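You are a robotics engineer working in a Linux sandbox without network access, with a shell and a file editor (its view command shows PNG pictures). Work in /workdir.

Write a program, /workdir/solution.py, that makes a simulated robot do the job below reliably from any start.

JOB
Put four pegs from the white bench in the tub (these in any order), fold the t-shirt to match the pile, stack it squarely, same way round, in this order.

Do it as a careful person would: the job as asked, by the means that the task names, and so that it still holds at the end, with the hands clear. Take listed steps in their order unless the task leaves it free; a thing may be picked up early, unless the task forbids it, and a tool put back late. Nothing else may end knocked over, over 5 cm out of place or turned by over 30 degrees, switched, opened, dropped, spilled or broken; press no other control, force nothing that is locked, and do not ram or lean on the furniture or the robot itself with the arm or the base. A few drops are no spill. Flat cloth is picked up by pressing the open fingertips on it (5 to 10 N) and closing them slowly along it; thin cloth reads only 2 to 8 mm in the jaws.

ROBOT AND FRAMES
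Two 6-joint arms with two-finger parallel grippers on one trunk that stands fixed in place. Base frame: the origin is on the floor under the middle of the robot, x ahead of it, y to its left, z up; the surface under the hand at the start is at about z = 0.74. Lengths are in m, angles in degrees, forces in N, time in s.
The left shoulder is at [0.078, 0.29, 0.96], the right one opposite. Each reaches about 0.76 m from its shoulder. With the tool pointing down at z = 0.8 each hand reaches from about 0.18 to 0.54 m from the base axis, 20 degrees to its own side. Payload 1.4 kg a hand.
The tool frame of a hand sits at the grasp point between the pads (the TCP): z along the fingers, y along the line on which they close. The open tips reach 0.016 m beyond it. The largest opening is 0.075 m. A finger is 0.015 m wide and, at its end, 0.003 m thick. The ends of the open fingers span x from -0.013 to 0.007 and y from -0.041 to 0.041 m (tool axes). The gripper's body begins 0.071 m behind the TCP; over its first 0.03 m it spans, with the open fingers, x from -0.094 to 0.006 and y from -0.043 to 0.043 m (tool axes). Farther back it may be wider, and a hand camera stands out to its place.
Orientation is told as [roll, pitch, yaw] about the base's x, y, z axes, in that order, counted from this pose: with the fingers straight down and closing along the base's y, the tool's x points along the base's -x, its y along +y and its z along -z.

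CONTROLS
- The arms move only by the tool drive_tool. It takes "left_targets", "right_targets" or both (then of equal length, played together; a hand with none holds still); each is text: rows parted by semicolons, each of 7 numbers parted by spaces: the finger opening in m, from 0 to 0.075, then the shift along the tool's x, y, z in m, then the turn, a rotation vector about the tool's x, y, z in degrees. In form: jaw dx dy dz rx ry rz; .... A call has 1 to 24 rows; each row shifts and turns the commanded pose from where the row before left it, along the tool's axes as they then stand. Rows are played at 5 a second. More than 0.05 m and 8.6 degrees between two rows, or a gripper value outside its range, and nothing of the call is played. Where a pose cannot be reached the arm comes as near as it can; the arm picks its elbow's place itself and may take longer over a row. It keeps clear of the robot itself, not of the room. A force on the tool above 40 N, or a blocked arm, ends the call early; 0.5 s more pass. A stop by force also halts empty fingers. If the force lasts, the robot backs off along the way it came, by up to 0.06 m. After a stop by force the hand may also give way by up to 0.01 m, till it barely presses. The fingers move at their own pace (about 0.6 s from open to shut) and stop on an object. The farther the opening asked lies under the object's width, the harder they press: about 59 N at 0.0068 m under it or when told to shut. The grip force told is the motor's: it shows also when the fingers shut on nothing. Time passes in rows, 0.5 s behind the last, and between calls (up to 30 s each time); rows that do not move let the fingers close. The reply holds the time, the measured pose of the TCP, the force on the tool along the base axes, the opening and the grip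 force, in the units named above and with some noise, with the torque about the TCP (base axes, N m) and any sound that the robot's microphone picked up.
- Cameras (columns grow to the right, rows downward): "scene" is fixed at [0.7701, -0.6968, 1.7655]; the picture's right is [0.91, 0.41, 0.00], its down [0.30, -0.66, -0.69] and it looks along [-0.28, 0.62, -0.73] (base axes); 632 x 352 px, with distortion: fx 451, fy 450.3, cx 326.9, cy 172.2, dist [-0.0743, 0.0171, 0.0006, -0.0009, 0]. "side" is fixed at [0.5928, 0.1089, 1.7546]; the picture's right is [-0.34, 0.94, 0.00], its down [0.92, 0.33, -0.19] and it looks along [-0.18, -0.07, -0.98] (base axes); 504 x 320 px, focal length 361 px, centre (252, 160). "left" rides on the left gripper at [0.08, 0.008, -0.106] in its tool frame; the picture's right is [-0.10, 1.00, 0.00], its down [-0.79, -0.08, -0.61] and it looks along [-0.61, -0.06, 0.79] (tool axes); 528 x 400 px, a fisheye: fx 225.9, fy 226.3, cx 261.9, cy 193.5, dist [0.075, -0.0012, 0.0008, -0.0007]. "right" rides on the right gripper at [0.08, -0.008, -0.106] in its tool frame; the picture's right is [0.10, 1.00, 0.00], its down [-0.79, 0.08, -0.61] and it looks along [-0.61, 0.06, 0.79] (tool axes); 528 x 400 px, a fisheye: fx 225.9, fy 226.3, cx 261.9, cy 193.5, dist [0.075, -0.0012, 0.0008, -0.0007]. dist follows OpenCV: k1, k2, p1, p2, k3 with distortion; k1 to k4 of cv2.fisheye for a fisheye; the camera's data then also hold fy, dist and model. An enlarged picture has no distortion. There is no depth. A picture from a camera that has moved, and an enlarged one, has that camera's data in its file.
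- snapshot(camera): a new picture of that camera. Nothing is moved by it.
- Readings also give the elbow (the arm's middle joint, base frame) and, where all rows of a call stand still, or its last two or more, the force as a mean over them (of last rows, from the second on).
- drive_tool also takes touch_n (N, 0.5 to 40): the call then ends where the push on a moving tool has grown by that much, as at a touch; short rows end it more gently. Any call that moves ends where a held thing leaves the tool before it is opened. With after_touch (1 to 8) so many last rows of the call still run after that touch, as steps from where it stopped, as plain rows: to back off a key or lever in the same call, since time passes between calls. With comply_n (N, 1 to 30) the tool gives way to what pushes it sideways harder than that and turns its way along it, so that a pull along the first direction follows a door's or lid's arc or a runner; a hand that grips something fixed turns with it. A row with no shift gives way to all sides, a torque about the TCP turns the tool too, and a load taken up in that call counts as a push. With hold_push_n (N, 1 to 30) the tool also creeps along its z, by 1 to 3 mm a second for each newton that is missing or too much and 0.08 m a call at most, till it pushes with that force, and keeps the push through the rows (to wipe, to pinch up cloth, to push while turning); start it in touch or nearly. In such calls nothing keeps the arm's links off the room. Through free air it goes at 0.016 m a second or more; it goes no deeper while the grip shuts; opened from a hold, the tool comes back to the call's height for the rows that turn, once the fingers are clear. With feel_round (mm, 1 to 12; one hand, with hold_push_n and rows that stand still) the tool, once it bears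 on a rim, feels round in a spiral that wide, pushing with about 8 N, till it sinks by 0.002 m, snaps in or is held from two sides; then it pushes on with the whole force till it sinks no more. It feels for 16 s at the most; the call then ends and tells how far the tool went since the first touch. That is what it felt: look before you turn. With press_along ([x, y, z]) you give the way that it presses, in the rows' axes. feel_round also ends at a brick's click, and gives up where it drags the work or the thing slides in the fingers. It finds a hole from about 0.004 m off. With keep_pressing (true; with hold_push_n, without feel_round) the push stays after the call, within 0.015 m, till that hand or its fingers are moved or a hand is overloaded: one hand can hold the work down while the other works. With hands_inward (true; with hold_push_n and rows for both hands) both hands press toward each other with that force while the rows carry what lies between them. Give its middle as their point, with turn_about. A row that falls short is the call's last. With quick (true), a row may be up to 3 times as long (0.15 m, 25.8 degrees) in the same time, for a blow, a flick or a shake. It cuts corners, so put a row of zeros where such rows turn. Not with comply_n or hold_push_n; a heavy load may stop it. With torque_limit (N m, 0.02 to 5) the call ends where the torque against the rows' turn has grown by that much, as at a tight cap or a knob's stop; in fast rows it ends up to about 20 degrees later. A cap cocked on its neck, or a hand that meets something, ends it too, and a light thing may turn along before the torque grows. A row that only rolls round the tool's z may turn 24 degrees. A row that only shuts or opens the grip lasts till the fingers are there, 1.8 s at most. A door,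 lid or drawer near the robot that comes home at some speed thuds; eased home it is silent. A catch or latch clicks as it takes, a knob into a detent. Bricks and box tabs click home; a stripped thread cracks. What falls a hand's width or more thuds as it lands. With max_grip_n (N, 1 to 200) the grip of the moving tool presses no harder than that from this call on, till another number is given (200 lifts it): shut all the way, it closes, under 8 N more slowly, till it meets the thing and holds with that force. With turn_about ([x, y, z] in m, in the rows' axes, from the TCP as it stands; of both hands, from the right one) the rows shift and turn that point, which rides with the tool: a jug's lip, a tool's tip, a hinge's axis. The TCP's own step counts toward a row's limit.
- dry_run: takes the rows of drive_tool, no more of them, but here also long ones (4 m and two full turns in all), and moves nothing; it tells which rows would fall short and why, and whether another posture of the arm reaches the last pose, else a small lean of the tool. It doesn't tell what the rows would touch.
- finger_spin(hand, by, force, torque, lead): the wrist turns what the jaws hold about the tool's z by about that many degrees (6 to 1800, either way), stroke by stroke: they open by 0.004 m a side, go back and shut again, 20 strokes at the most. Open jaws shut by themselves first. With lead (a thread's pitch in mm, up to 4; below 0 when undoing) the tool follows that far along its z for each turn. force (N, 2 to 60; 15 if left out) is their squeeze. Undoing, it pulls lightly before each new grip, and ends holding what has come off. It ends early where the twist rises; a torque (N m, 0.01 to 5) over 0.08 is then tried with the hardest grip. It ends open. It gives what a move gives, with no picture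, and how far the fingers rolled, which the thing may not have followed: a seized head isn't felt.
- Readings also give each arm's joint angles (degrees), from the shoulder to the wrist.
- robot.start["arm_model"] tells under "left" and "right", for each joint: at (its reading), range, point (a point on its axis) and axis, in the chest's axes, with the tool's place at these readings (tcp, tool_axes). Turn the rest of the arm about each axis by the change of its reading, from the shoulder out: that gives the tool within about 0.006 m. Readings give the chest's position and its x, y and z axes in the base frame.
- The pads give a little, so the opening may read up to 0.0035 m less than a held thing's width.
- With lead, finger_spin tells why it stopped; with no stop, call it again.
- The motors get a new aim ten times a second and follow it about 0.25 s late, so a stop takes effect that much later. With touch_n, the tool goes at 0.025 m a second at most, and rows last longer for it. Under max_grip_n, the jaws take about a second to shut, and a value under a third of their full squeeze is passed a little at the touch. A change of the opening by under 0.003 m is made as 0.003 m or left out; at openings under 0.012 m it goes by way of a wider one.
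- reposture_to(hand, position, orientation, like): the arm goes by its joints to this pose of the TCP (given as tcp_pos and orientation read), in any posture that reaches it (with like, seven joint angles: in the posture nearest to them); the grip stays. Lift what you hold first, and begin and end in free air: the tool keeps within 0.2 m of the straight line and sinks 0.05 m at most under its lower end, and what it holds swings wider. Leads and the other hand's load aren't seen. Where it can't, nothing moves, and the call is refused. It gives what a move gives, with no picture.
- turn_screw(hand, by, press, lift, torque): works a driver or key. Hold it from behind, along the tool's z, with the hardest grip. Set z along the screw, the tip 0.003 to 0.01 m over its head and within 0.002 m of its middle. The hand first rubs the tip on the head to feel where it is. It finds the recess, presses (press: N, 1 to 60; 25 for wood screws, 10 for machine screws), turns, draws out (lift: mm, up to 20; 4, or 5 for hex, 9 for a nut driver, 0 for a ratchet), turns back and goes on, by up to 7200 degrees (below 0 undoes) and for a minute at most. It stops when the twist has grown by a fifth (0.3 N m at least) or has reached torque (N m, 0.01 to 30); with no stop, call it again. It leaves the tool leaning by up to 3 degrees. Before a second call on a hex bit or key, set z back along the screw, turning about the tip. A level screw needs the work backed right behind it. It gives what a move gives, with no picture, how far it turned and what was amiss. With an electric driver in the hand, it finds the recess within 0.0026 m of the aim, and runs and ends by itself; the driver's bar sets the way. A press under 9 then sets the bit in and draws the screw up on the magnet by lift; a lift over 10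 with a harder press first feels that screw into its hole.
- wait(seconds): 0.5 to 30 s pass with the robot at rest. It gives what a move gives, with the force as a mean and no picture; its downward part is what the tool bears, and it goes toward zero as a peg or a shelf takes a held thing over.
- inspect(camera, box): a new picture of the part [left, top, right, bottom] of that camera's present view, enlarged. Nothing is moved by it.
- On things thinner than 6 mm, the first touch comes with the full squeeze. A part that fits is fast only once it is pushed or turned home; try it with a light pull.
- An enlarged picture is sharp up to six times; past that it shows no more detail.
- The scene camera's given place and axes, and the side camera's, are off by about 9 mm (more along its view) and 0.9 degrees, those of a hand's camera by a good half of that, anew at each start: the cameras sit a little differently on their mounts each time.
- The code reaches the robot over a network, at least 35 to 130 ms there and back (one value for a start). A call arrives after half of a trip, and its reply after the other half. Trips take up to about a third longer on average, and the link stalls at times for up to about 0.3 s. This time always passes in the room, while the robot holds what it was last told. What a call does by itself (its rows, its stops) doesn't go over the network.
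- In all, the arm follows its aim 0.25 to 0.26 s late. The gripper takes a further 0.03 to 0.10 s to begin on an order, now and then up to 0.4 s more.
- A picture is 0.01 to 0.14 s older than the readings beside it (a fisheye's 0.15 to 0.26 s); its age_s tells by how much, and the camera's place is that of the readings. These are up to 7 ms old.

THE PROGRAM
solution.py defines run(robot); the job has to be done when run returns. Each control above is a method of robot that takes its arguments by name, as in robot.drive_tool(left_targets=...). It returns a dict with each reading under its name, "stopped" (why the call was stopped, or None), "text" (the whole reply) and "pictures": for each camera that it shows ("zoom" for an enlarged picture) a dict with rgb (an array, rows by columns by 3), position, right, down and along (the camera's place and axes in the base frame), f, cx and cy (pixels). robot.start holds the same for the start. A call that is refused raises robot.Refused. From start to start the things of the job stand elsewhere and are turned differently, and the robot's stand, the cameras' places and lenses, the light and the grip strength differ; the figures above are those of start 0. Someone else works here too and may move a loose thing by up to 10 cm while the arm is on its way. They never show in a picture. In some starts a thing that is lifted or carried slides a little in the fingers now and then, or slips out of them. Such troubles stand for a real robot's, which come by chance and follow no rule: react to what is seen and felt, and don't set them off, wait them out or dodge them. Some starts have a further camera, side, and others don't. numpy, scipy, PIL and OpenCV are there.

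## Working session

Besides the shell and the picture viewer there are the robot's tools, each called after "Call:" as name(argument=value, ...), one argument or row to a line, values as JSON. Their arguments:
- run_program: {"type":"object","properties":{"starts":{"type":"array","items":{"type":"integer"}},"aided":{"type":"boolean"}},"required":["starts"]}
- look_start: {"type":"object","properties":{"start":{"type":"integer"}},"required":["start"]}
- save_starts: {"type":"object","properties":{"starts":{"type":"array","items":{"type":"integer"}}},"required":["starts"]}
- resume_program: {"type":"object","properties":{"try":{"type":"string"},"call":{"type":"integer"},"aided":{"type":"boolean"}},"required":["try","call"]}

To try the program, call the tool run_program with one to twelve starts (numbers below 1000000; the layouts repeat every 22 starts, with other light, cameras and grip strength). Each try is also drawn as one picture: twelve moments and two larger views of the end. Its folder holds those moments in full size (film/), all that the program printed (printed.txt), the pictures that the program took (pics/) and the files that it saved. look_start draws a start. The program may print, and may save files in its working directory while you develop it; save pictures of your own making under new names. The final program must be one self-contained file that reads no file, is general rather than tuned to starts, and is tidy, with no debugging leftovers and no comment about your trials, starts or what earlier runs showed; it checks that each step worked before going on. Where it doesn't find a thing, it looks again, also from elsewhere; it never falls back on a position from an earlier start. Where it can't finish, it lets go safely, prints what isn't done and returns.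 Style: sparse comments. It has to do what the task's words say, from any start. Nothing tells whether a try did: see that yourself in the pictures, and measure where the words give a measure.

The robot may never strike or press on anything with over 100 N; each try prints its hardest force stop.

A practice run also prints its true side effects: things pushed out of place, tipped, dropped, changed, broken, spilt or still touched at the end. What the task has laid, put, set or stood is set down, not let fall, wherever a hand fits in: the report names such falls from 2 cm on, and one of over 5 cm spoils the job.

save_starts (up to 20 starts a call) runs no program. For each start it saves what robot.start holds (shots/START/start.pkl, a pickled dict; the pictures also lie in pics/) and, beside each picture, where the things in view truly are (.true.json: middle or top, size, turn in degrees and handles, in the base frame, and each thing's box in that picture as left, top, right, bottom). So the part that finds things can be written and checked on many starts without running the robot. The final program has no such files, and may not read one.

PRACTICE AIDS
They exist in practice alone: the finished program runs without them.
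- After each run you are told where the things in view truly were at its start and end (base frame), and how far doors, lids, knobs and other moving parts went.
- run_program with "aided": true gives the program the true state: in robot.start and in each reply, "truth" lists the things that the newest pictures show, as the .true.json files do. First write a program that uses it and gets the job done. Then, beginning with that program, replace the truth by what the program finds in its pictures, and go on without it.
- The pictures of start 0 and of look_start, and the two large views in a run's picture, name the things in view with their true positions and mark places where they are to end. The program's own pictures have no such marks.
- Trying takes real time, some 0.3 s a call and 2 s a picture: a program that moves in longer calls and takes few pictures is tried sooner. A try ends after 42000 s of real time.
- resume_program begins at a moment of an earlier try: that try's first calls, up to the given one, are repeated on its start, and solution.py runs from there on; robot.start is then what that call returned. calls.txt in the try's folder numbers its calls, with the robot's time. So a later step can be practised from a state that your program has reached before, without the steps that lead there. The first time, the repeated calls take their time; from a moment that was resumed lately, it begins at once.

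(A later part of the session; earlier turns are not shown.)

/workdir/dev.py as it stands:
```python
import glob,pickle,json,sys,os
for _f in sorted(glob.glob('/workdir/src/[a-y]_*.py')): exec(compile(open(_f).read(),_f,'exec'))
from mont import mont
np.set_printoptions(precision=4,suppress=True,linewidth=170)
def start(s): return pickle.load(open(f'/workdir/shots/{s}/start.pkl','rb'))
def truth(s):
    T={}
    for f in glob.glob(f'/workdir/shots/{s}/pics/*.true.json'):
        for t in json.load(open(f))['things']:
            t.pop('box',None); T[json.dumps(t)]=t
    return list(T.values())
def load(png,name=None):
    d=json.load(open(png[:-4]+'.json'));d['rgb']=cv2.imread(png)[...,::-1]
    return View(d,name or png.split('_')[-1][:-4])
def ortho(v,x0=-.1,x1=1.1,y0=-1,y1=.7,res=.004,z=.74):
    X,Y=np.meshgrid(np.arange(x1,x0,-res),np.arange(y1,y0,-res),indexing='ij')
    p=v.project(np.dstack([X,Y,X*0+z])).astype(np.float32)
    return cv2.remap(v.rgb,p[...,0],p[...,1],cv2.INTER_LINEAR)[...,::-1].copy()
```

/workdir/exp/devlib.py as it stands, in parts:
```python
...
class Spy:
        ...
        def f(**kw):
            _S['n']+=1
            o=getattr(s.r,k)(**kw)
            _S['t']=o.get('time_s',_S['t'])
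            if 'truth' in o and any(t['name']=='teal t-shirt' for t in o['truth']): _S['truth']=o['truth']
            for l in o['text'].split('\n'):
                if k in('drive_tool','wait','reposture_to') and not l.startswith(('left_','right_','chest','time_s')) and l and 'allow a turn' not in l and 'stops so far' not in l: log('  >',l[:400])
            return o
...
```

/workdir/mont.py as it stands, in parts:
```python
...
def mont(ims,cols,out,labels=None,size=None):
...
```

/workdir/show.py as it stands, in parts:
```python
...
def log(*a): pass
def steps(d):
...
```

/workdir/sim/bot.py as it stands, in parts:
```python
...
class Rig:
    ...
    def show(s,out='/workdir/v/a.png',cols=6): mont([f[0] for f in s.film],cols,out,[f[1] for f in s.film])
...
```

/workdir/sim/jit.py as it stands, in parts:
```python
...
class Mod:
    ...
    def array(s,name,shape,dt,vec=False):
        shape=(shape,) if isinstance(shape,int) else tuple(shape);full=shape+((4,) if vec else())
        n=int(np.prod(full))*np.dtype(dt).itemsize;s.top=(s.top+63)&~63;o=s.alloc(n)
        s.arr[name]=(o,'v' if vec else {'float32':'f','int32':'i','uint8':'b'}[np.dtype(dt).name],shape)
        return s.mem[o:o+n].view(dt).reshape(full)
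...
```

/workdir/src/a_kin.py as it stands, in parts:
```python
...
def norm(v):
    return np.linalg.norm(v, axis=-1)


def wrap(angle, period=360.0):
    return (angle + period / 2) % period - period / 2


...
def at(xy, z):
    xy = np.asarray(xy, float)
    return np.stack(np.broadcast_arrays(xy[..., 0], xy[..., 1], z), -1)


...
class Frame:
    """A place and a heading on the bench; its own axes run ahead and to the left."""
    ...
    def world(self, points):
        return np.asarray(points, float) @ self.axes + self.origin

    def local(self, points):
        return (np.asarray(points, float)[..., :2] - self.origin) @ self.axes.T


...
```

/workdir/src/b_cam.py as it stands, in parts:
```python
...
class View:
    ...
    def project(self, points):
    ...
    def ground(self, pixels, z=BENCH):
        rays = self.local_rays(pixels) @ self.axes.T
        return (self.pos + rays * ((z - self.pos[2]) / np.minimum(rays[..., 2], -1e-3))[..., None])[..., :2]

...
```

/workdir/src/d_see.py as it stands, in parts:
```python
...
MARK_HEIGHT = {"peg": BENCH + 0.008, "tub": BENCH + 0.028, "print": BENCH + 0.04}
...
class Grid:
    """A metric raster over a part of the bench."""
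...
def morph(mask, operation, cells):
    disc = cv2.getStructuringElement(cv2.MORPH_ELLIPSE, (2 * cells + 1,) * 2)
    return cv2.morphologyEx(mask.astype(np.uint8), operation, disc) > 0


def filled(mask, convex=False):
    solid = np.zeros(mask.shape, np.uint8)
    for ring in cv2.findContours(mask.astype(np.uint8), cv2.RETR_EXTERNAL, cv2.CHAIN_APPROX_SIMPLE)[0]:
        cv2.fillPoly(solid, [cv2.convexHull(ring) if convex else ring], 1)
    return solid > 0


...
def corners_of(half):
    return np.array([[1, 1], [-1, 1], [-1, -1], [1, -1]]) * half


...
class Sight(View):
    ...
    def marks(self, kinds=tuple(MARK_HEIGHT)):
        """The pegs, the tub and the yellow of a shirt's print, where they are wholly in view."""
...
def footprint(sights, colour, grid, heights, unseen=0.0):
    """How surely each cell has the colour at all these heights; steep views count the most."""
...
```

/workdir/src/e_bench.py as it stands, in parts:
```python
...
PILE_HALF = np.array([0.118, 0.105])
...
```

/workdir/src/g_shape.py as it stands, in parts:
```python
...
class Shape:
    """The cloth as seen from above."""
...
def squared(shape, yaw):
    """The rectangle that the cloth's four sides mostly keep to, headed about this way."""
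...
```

View /workdir/v/a.png

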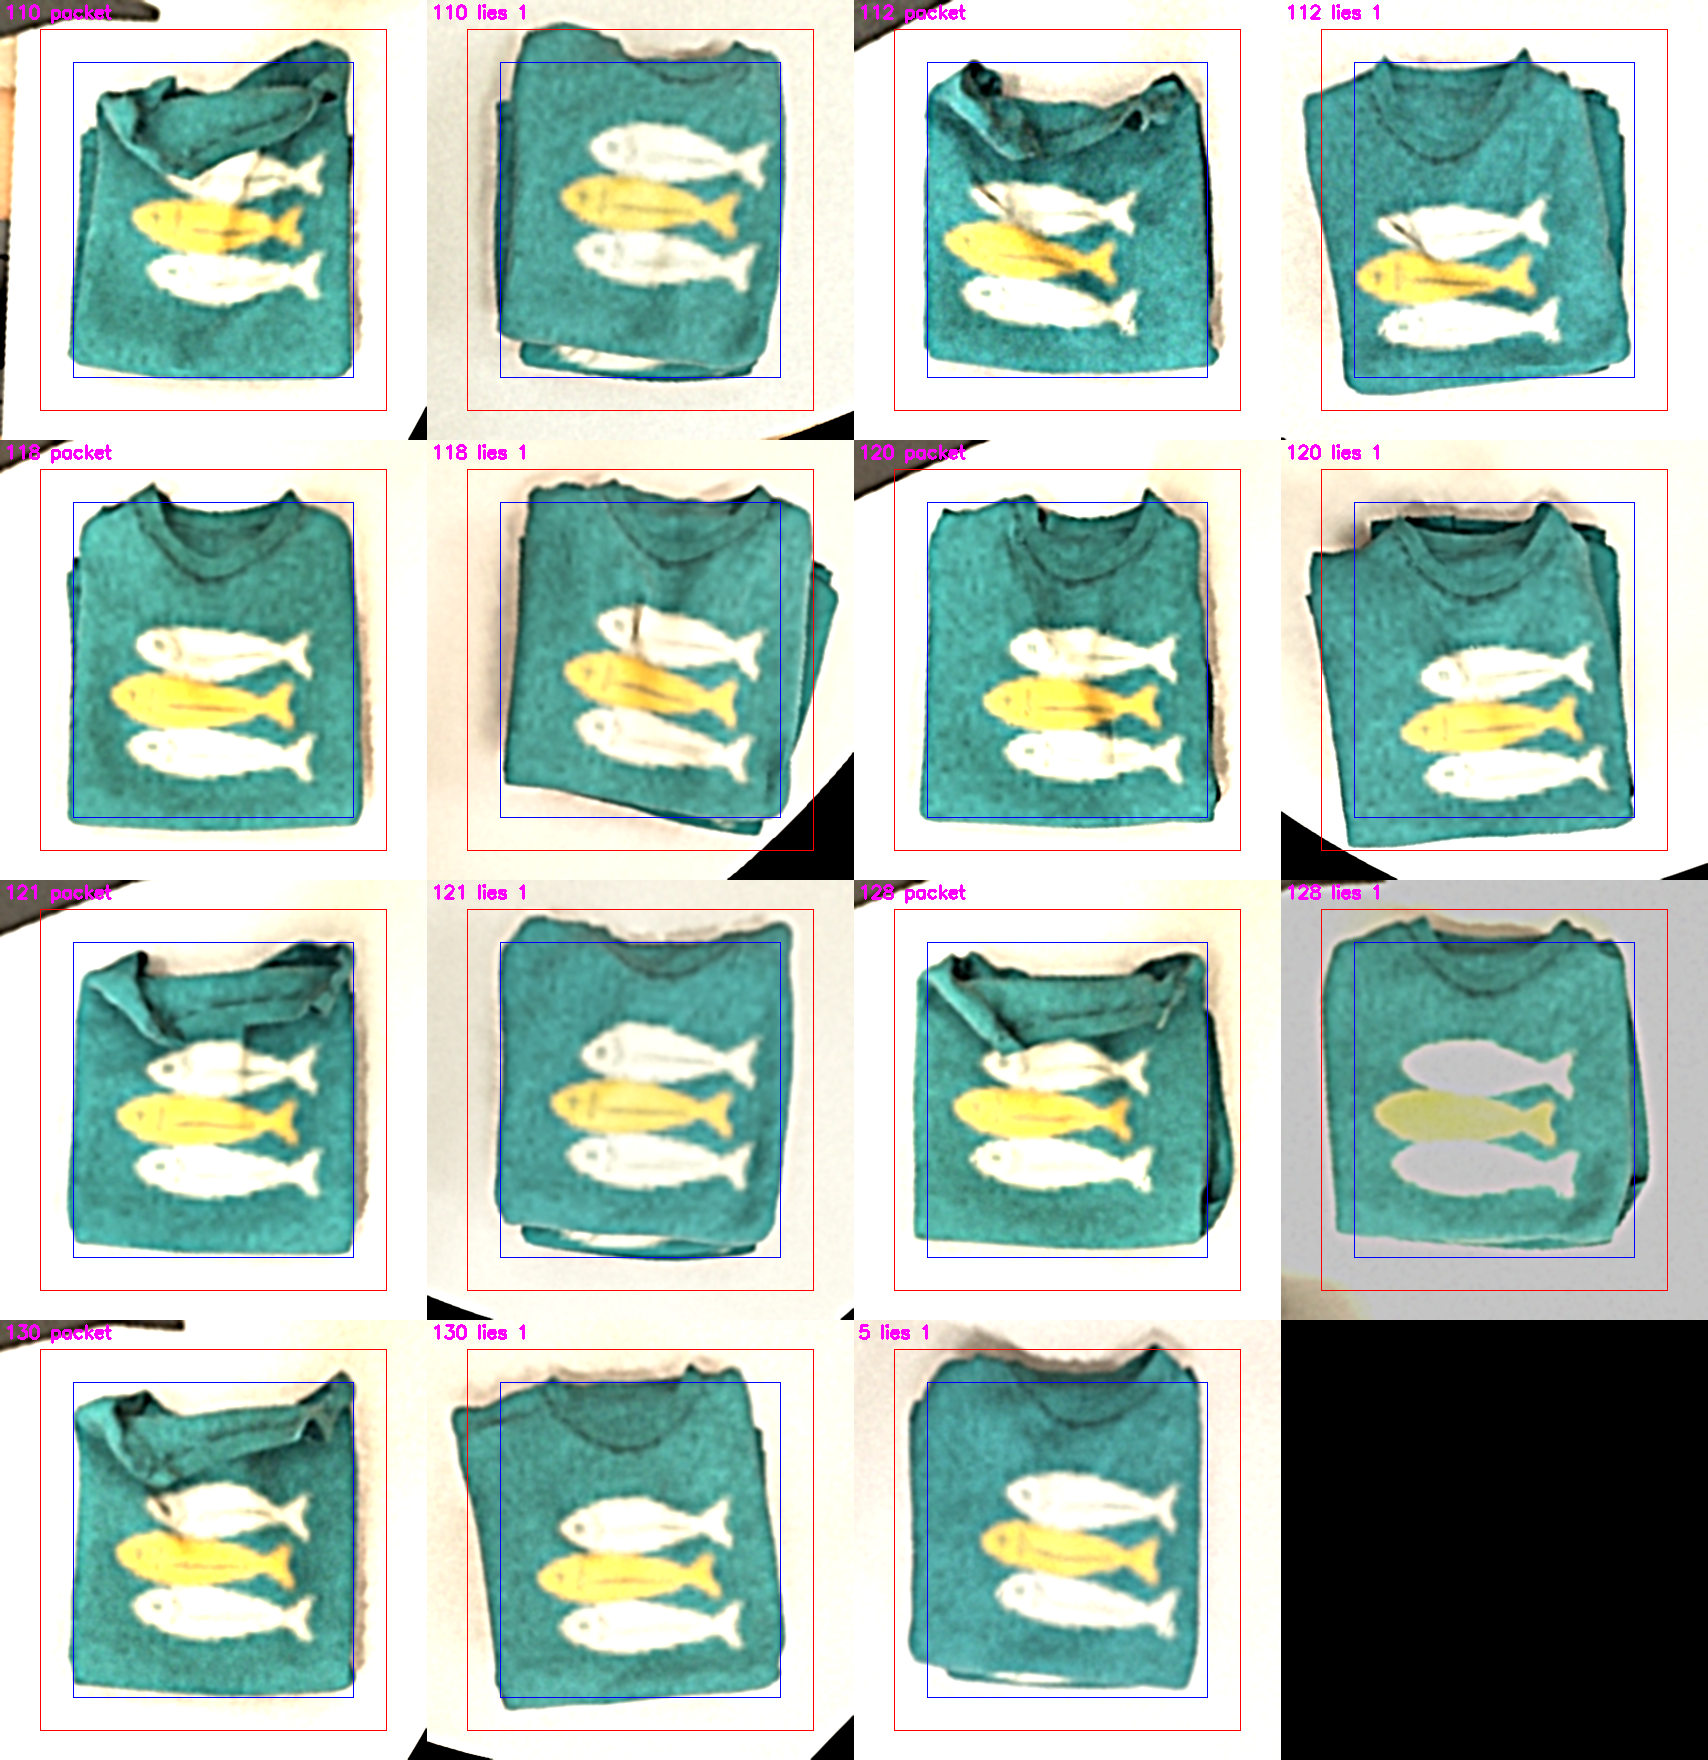

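```bash
cd /workdir; export OPENBLAS_NUM_THREADS=1; sed -n 1,30p show.py; cat > tmp/col.py <<'E'
exec(open('/workdir/show.py').read().split("if __name__")[0])
import glob
ims=[];L=[]
for d in sorted(glob.glob('runs/026_*'))+['runs/023_start5']:
    for s in steps(d):
        if s['label'] in('packet','lies'):
          for v,z,tag in ([(s['sights'][-1],.755,'packet'),(s['sights'][-2],.781,'pile')] if s['label']=='packet' else [(s['sights'][-1],.796,'lies')]):
            yaw=90 if tag=='packet' else s['pile'][1]
            c=s['lines'][-1].mean(0) if tag!='pile' else s['pile'][0]
            ms=[Frame(v.ground(v.project(at(m.frame.origin,MARK_HEIGHT['print'])),z),m.frame.yaw) for m in v.marks(['print'])]
            if not ms: continue
            m=min(ms,key=lambda m:norm(m.origin-c[:2]));f=Frame(m.origin,yaw+wrap(m.yaw-90-yaw,180))
            g=Grid((.04,-.09),(.15,.09),.002)
            im=cv2.remap(v.rgb[...,1].astype(np.float32),v.project(at(f.world(g.xy),z)).astype(np.float32),None,cv2.INTER_LINEAR)
            out=[]
            for (a,b,w) in((.066,.085,.06),(.066,.115,.06)):
                k=(g.xy[...,0]>a)&(g.xy[...,0]<b)&(abs(g.xy[...,1]+.005)<w)
                l=np.log(cv2.GaussianBlur(im,(0,0),1.2));gr=norm(np.dstack(np.gradient(l)))
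                out+=[np.percentile(gr[k],90),np.median(l[k])-np.percentile(l[k],3),l[k].std()]
            print(d[-3:],tag,np.round(out,3))
            if tag!='pile':
                ims.append(cv2.resize(np.dstack([np.clip(im*140/np.median(im),0,255).astype(np.uint8)[::-1,::-1]]*3),None,fx=2.5,fy=2.5));L.append(d[-3:]+tag)
mont(ims,6,'v/a.png',L)
E
python3 - < tmp/col.py
```

```text
# usage: show.py dir... [res=] [cols=] [only=labels] [cam=]
exec(open('/workdir/dev.py').read())
def log(*a): pass
def steps(d):
    out=[]
    with open(d+'/steps.pkl','rb') as f:
        while True:
            try: s=pickle.load(f)
            except Exception: return out
            S=[]
            for v in s['sights']:
                o=Sight.__new__(Sight);o.__dict__.update(v);h,w=o.rgb.shape[:2];o.masks={'clear':np.unpackbits(v['clear'])[:h*w].reshape(h,w).astype(np.float32)}
                patch=o.project(at(Grid((0.3,-0.65),(0.8,0.4),0.02).xy,BENCH));patch=o.rgb[tuple(patch[o.inside(patch)].astype(int).T[::-1])];patch=patch if len(patch)>20 else o.rgb[::8,::8].reshape(-1,3)
                o.white=np.median(patch[patch.min(1)>=np.percentile(patch.min(1),80)],0);o.colour=np.moveaxis(o.rgb/np.float32(np.maximum(o.white,1)),-1,0);S.append(o)
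            s['sights']=S;out.append(s)
def top(s,box=(.17,.85,-.36,.38),res=.004,z=.75,cam=None,lines=True):
    X,Y=np.meshgrid(np.arange(box[1],box[0],-res),np.arange(box[3],box[2],-res),indexing='ij');im=np.zeros(X.shape+(3,),np.uint8)
    for v in s['sights'][::-1]:
        if cam and v.name!=cam: continue
        p=v.project(np.dstack([X,Y,X*0+z])).astype(np.float32);m=cv2.remap(v.masks['clear'],p,None,1)>(.5 if not cam else -1)
        im[m]=np.clip(cv2.remap(v.rgb,p,None,cv2.INTER_CUBIC)[m]/v.white*235,0,255)[:,::-1]
    px=lambda p:np.int32((np.array([box[1],box[3]])-np.array(p)[:,:2])[:,::-1]/res)
    if lines:
        for l in s['lines']: cv2.polylines(im,[px(l)],len(l)==4 or len(l)>30,(0,255,255) if len(l)==2 else(0,0,255))
        if s.get('pile'): cv2.polylines(im,[px(Frame(*s['pile']).world(corners_of(PILE_HALF)))],True,(255,0,0))
    return im
if __name__=='__main__':
    K=dict(res=.004,cols=10,only=None,cam=None,box=(.17,.85,-.36,.38),z=.75,lines=True);K.update({a.split('=')[0]:eval(a.split('=')[1]) for a in sys.argv[1:] if '=' in a});ims=[];L=[]
    for d in [a for a in sys.argv[1:] if '=' not in a]:
        for s in steps(d):
110 packet [0.074 0.335 0.169 0.127 0.526 0.268]
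110 pile [0.014 0.038 0.025 0.041 0.222 0.086]
110 lies [0.02  0.057 0.03  0.048 0.153 0.079]
110 lies [0.02  0.089 0.037 0.046 0.16  0.074]
110 lies [0.02  0.096 0.037 0.046 0.172 0.077]
112 packet [0.089 0.295 0.156 0.123 0.492 0.207]
112 pile [0.02  0.067 0.035 0.047 0.22  0.091]
112 lies [0.032 0.118 0.06  0.042 0.182 0.083]
112 lies [0.043 0.163 0.066 0.045 0.187 0.085]
112 lies [0.028 0.075 0.043 0.043 0.184 0.083]
112 lies [0.028 0.063 0.041 0.045 0.209 0.087]
112 lies [0.035 0.14  0.06  0.051 0.214 0.089]
112 lies [0.028 0.092 0.043 0.047 0.219 0.087]
112 lies [0.026 0.053 0.037 0.045 0.214 0.088]
116 packet [0.069 0.289 0.14  0.111 0.347 0.271]
116 pile [0.018 0.069 0.035 0.047 0.232 0.095]
118 packet [0.026 0.08  0.066 0.049 0.217 0.104]
118 pile [0.015 0.043 0.027 0.044 0.228 0.09 ]
118 lies [0.035 0.264 0.102 0.047 0.3   0.13 ]
118 lies [0.042 0.313 0.104 0.048 0.285 0.11 ]
118 lies [0.04  0.312 0.107 0.047 0.278 0.114]
120 packet [0.038 0.227 0.1   0.049 0.17  0.102]
120 pile [0.019 0.063 0.034 0.046 0.237 0.097]
120 lies [0.03  0.15  0.079 0.049 0.197 0.102]
120 lies [0.037 0.176 0.096 0.053 0.224 0.118]
120 lies [0.029 0.165 0.08  0.049 0.22  0.106]
120 lies [0.038 0.197 0.099 0.053 0.235 0.124]
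121 packet [0.12  0.473 0.189 0.109 0.472 0.207]
121 pile [0.016 0.045 0.027 0.043 0.223 0.089]
121 lies [0.022 0.114 0.049 0.044 0.257 0.098]
123 packet [0.019 0.125 0.091 0.047 0.196 0.122]
123 pile [0.017 0.065 0.038 0.047 0.218 0.091]
126 packet [0.047 0.186 0.079 0.054 0.236 0.106]
126 pile [0.017 0.077 0.037 0.045 0.225 0.096]
128 packet [0.096 0.381 0.15  0.131 0.32  0.209]
128 pile [0.016 0.078 0.036 0.043 0.211 0.094]
128 lies [0.02  0.055 0.03  0.042 0.247 0.098]
128 lies [0.022 0.066 0.032 0.041 0.237 0.099]
128 lies [0.021 0.058 0.031 0.042 0.239 0.1  ]
128 lies [0.02  0.056 0.028 0.041 0.242 0.099]
130 packet [0.067 0.451 0.182 0.097 0.481 0.212]
130 pile [0.017 0.091 0.039 0.045 0.213 0.095]
130 lies [0.017 0.059 0.05  0.038 0.209 0.093]
130 lies [0.018 0.052 0.048 0.04  0.205 0.092]
130 lies [0.019 0.049 0.047 0.041 0.218 0.096]
130 lies [0.019 0.056 0.045 0.041 0.215 0.095]
130 lies [0.019 0.062 0.046 0.042 0.213 0.097]
rt5 lies [0.032 0.197 0.074 0.045 0.253 0.113]
rt5 lies [0.034 0.179 0.064 0.047 0.277 0.114]
rt5 lies [0.027 0.137 0.052 0.043 0.267 0.107]
```

View /workdir/v/a.png

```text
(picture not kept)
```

```bash
cd /workdir; export OPENBLAS_NUM_THREADS=1; cat > tmp/un.py <<'E'
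exec(open('/workdir/show.py').read().split("if __name__")[0])
import glob,time
def beyond(points,frame,half): return (abs(frame.local(points))-half).max(-1)
def above(sight,xy,z):
    grid=Grid(xy-.3,xy+.3,.002)
    blobs=grid.blobs(morph(footprint([sight],"garment",grid,[z-.007])>.5,cv2.MORPH_OPEN,2),.015)
    cloth=min(blobs,key=lambda b:norm(grid.xy[b].mean(0)-xy))
    prints=[Frame(sight.ground(sight.project(at(m.frame.origin,MARK_HEIGHT["print"])),z),m.frame.yaw) for m in sight.marks(["print"])]
    return Shape(grid,filled(cloth,convex=True)),Shape(grid,filled(morph(cloth,cv2.MORPH_CLOSE,10))),prints
def fit(points,pile,packet,half):
    spread=np.array([[.003,.003,1.5],[.004,.004,2.5]])
    def frames(x): return [Frame(f.world(d[:2]),f.yaw+d[2]) for f,d in zip((pile,packet),x.reshape(2,3)*spread)]
    def misfit(x):
        out=np.minimum(*(beyond(points,f,h) for f,h in zip(frames(x),(PILE_HALF,half))))
        return np.r_[x,np.maximum(out,.004*np.tanh(out/.004))/.004]
    r=optimize.least_squares(misfit,np.zeros(6),loss='soft_l1')
    return frames(r.x),r.fun[6:].max()*.004
ims=[];L=[];R=.001
for d in sorted(glob.glob('runs/026_*')):
    k=0
    for s in steps(d):
        v=s['sights'][-1]
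        if s['label']=='packet':
            c=s['lines'][-1];sh,_,pr=above(v,c.mean(0),.755);box=squared(sh,90);k=0
            e=Frame(box.frame.local(pr[0].origin),np.clip(wrap(pr[0].yaw-box.frame.yaw-90,180),-3.5,0))
            half=box.half.copy();half[0]=max(half[0],(box.half[0]+e.origin[0]+.156)/2);e=Frame(e.origin-[half[0]-box.half[0],0],e.yaw)
            print(d[-3:],box.half,half,e.origin,e.yaw)
        if s['label']=='lies':
            k+=1
            pile=Frame(*s['pile']);_,sh,pr=above(v,pile.origin,.796)
            if not pr: continue
            yaw=pile.yaw+wrap(pr[0].yaw-90-e.yaw-pile.yaw,180);P=Frame(Frame(pr[0].origin,yaw).world(-e.origin),yaw)
            t=time.time();(p2,P2),ex=fit(sh.points,pile,P,half)
            print('   ',k,pile.local(p2.origin),round(p2.yaw-pile.yaw,1),'|',pile.local(P.origin),round(P.yaw-pile.yaw,1),'->',p2.local(P2.origin),round(P2.yaw-p2.yaw,1),'ex %.3f'%ex,'mis %.3f'%abs(p2.local(P2.world(corners_of(half)))-corners_of(PILE_HALF)).max(),'over %.3f'%beyond(sh.points,p2,PILE_HALF).max(),round(time.time()-t,2))
            if k<3:
                X,Y=np.meshgrid(np.arange(.165,-.165,-R),np.arange(.16,-.16,-R),indexing='ij')
                im=cv2.remap(v.rgb,v.project(at(pile.world(np.dstack([X,Y])),.789)).astype(np.float32),None,1)[...,::-1].copy();px=lambda p:np.int32(([.165,.16]-pile.local(p))[:,::-1]/R)
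                for f,h,c in((p2,PILE_HALF,(255,0,0)),(P2,half,(0,0,255))): cv2.polylines(im,[px(f.world(corners_of(h)))],True,c)
                ims.append(im);L.append(d[-3:])
mont(ims,5,'v/a.png',L)
E
python3 - < tmp/un.py
```

```text
110 [0.1201 0.1059] [0.1358 0.1059] [-0.0202 -0.0038] -2.7629122382757885
    1 [-0.0003  0.0027] -1.0 | [ 0.0304 -0.0047] -4.0 -> [ 0.0311 -0.0036] -1.5 ex 0.003 mis 0.052 over 0.029 0.01
    2 [-0.0013  0.0017] 0.5 | [ 0.0254 -0.0035] 0.8 -> [ 0.0267 -0.003 ] -1.0 ex 0.003 mis 0.046 over 0.025 0.01
    3 [-0.0003 -0.0007] -0.6 | [ 0.024  -0.0009] 2.0 -> [0.0241 0.0032] 2.1 ex 0.002 mis 0.046 over 0.023 0.01
112 [0.1138 0.1103] [0.1228 0.1103] [-0.0332  0.0278] -3.5
    1 [-0.0005  0.007 ] 0.6 | [-0.0083  0.0117] 3.7 -> [-0.0057  0.0114] 8.6 ex 0.004 mis 0.034 over 0.031 0.02
    2 [-0.0003  0.0083] -0.5 | [-0.0045  0.0206] 1.9 -> [-0.0062  0.0145] 7.0 ex 0.005 mis 0.034 over 0.031 0.01
    3 [-0.0007  0.0077] -1.2 | [-0.0128  0.0232] -1.5 -> [-0.009  0.016] 5.5 ex 0.006 mis 0.033 over 0.030 0.01
    4 [-0.0005  0.0078] -0.6 | [-0.0167  0.0268] -3.3 -> [-0.0117  0.0166] 2.9 ex 0.004 mis 0.028 over 0.028 0.01
    5 [0.001  0.0016] -1.8 | [-0.0082  0.0269] 0.1 -> [-0.0091  0.0195] 2.9 ex 0.007 mis 0.031 over 0.031 0.01
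    6 [-0.0011  0.0011] -3.2 | [-0.0153  0.0286] -4.0 -> [-0.0158  0.0257] 0.3 ex 0.006 mis 0.032 over 0.033 0.01
    7 [0.0039 0.0062] -2.6 | [-0.0137  0.0332] -7.6 -> [-0.0204  0.0275] -3.1 ex 0.009 mis 0.039 over 0.029 0.02
116 [0.1186 0.1114] [0.1352 0.1114] [-0.0208  0.0059] -3.5
118 [0.1282 0.1122] [0.1282 0.1122] [-0.0313  0.0086] -3.5
    1 [ 0.0012 -0.0104] -3.8 | [ 0.0099 -0.0208] -8.8 -> [ 0.0087 -0.0139] -6.8 ex 0.003 mis 0.036 over 0.030 0.01
    2 [ 0.0001 -0.0082] 0.9 | [-0.0012 -0.0136] 2.7 -> [-0.0043 -0.0252] 0.7 ex 0.005 mis 0.034 over 0.037 0.01
    3 [ 0.0002 -0.0055] -0.8 | [-0.0024 -0.0113] 2.2 -> [-0.0039 -0.028 ] 2.2 ex 0.005 mis 0.040 over 0.039 0.01
120 [0.1252 0.1103] [0.1252 0.1103] [-0.0325 -0.0036] -3.2378597068031354
    1 [-0.0005  0.0094] 0.8 | [-0.0162  0.0103] 8.0 -> [-0.0115  0.0078] 6.9 ex 0.003 mis 0.031 over 0.024 0.01
    2 [-0.0005  0.0094] 0.5 | [-0.0154  0.0127] 6.5 -> [-0.012   0.0107] 6.8 ex 0.002 mis 0.031 over 0.025 0.01
    3 [-0.0005  0.0095] 0.5 | [-0.0177  0.0177] 7.7 -> [-0.0118  0.0111] 6.5 ex 0.002 mis 0.031 over 0.026 0.01
    4 [-0.0005  0.0095] 0.2 | [-0.0151  0.0184] 4.8 -> [-0.0098  0.0129] 5.4 ex 0.002 mis 0.029 over 0.026 0.01
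121 [0.1162 0.1089] [0.1284 0.1089] [-0.0276  0.0038] -2.063852664319228
    1 [ 0.0004 -0.    ] -0.3 | [ 0.0208 -0.006 ] -1.9 -> [ 0.0205 -0.0034] -1.8 ex 0.003 mis 0.034 over 0.020 0.01
123 [0.1335 0.1067] [0.1349 0.1067] [-0.0211  0.0037] 0.0
126 [0.1222 0.1184] [0.127  0.1184] [-0.029  0.005] -2.4255676399069444
128 [0.1096 0.1175] [0.1277 0.1175] [-0.0283  0.018 ] -3.5
    1 [0.0057 0.0001] 0.7 | [0.0152 0.0018] -1.0 -> [0.0096 0.0079] 3.0 ex 0.003 mis 0.027 over 0.024 0.01
    2 [0.0059 0.0001] 0.9 | [0.0161 0.0019] -0.9 -> [0.0092 0.0076] 3.2 ex 0.003 mis 0.027 over 0.023 0.02
    3 [0.0054 0.0001] 0.9 | [0.015  0.0018] -0.9 -> [0.009  0.0078] 3.1 ex 0.003 mis 0.027 over 0.024 0.02
    4 [0.0062 0.0001] 0.9 | [0.0149 0.0015] -0.8 -> [0.0093 0.0077] 3.0 ex 0.003 mis 0.027 over 0.023 0.01
130 [0.1161 0.1086] [0.128  0.1086] [-0.028   0.0064] -3.5
    1 [0.001  0.0082] 2.4 | [0.0008 0.0049] 4.2 -> [0.0075 0.005 ] 8.0 ex 0.003 mis 0.031 over 0.024 0.02
    2 [0.0005 0.0027] 1.2 | [0.0015 0.0054] 3.8 -> [-0.0009  0.0102] 8.1 ex 0.003 mis 0.031 over 0.030 0.01
    3 [0.002  0.0032] 1.1 | [0.0024 0.0067] 3.1 -> [0.0095 0.0127] 7.1 ex 0.003 mis 0.032 over 0.029 0.01
    4 [-0.0008  0.0033] 0.4 | [0.0021 0.0077] 3.3 -> [-0.001   0.0119] 7.6 ex 0.002 mis 0.031 over 0.030 0.01
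    5 [-0.0001  0.0043] 0.8 | [0.0021 0.0081] 2.8 -> [-0.0004  0.0113] 7.4 ex 0.002 mis 0.030 over 0.028 0.01
```

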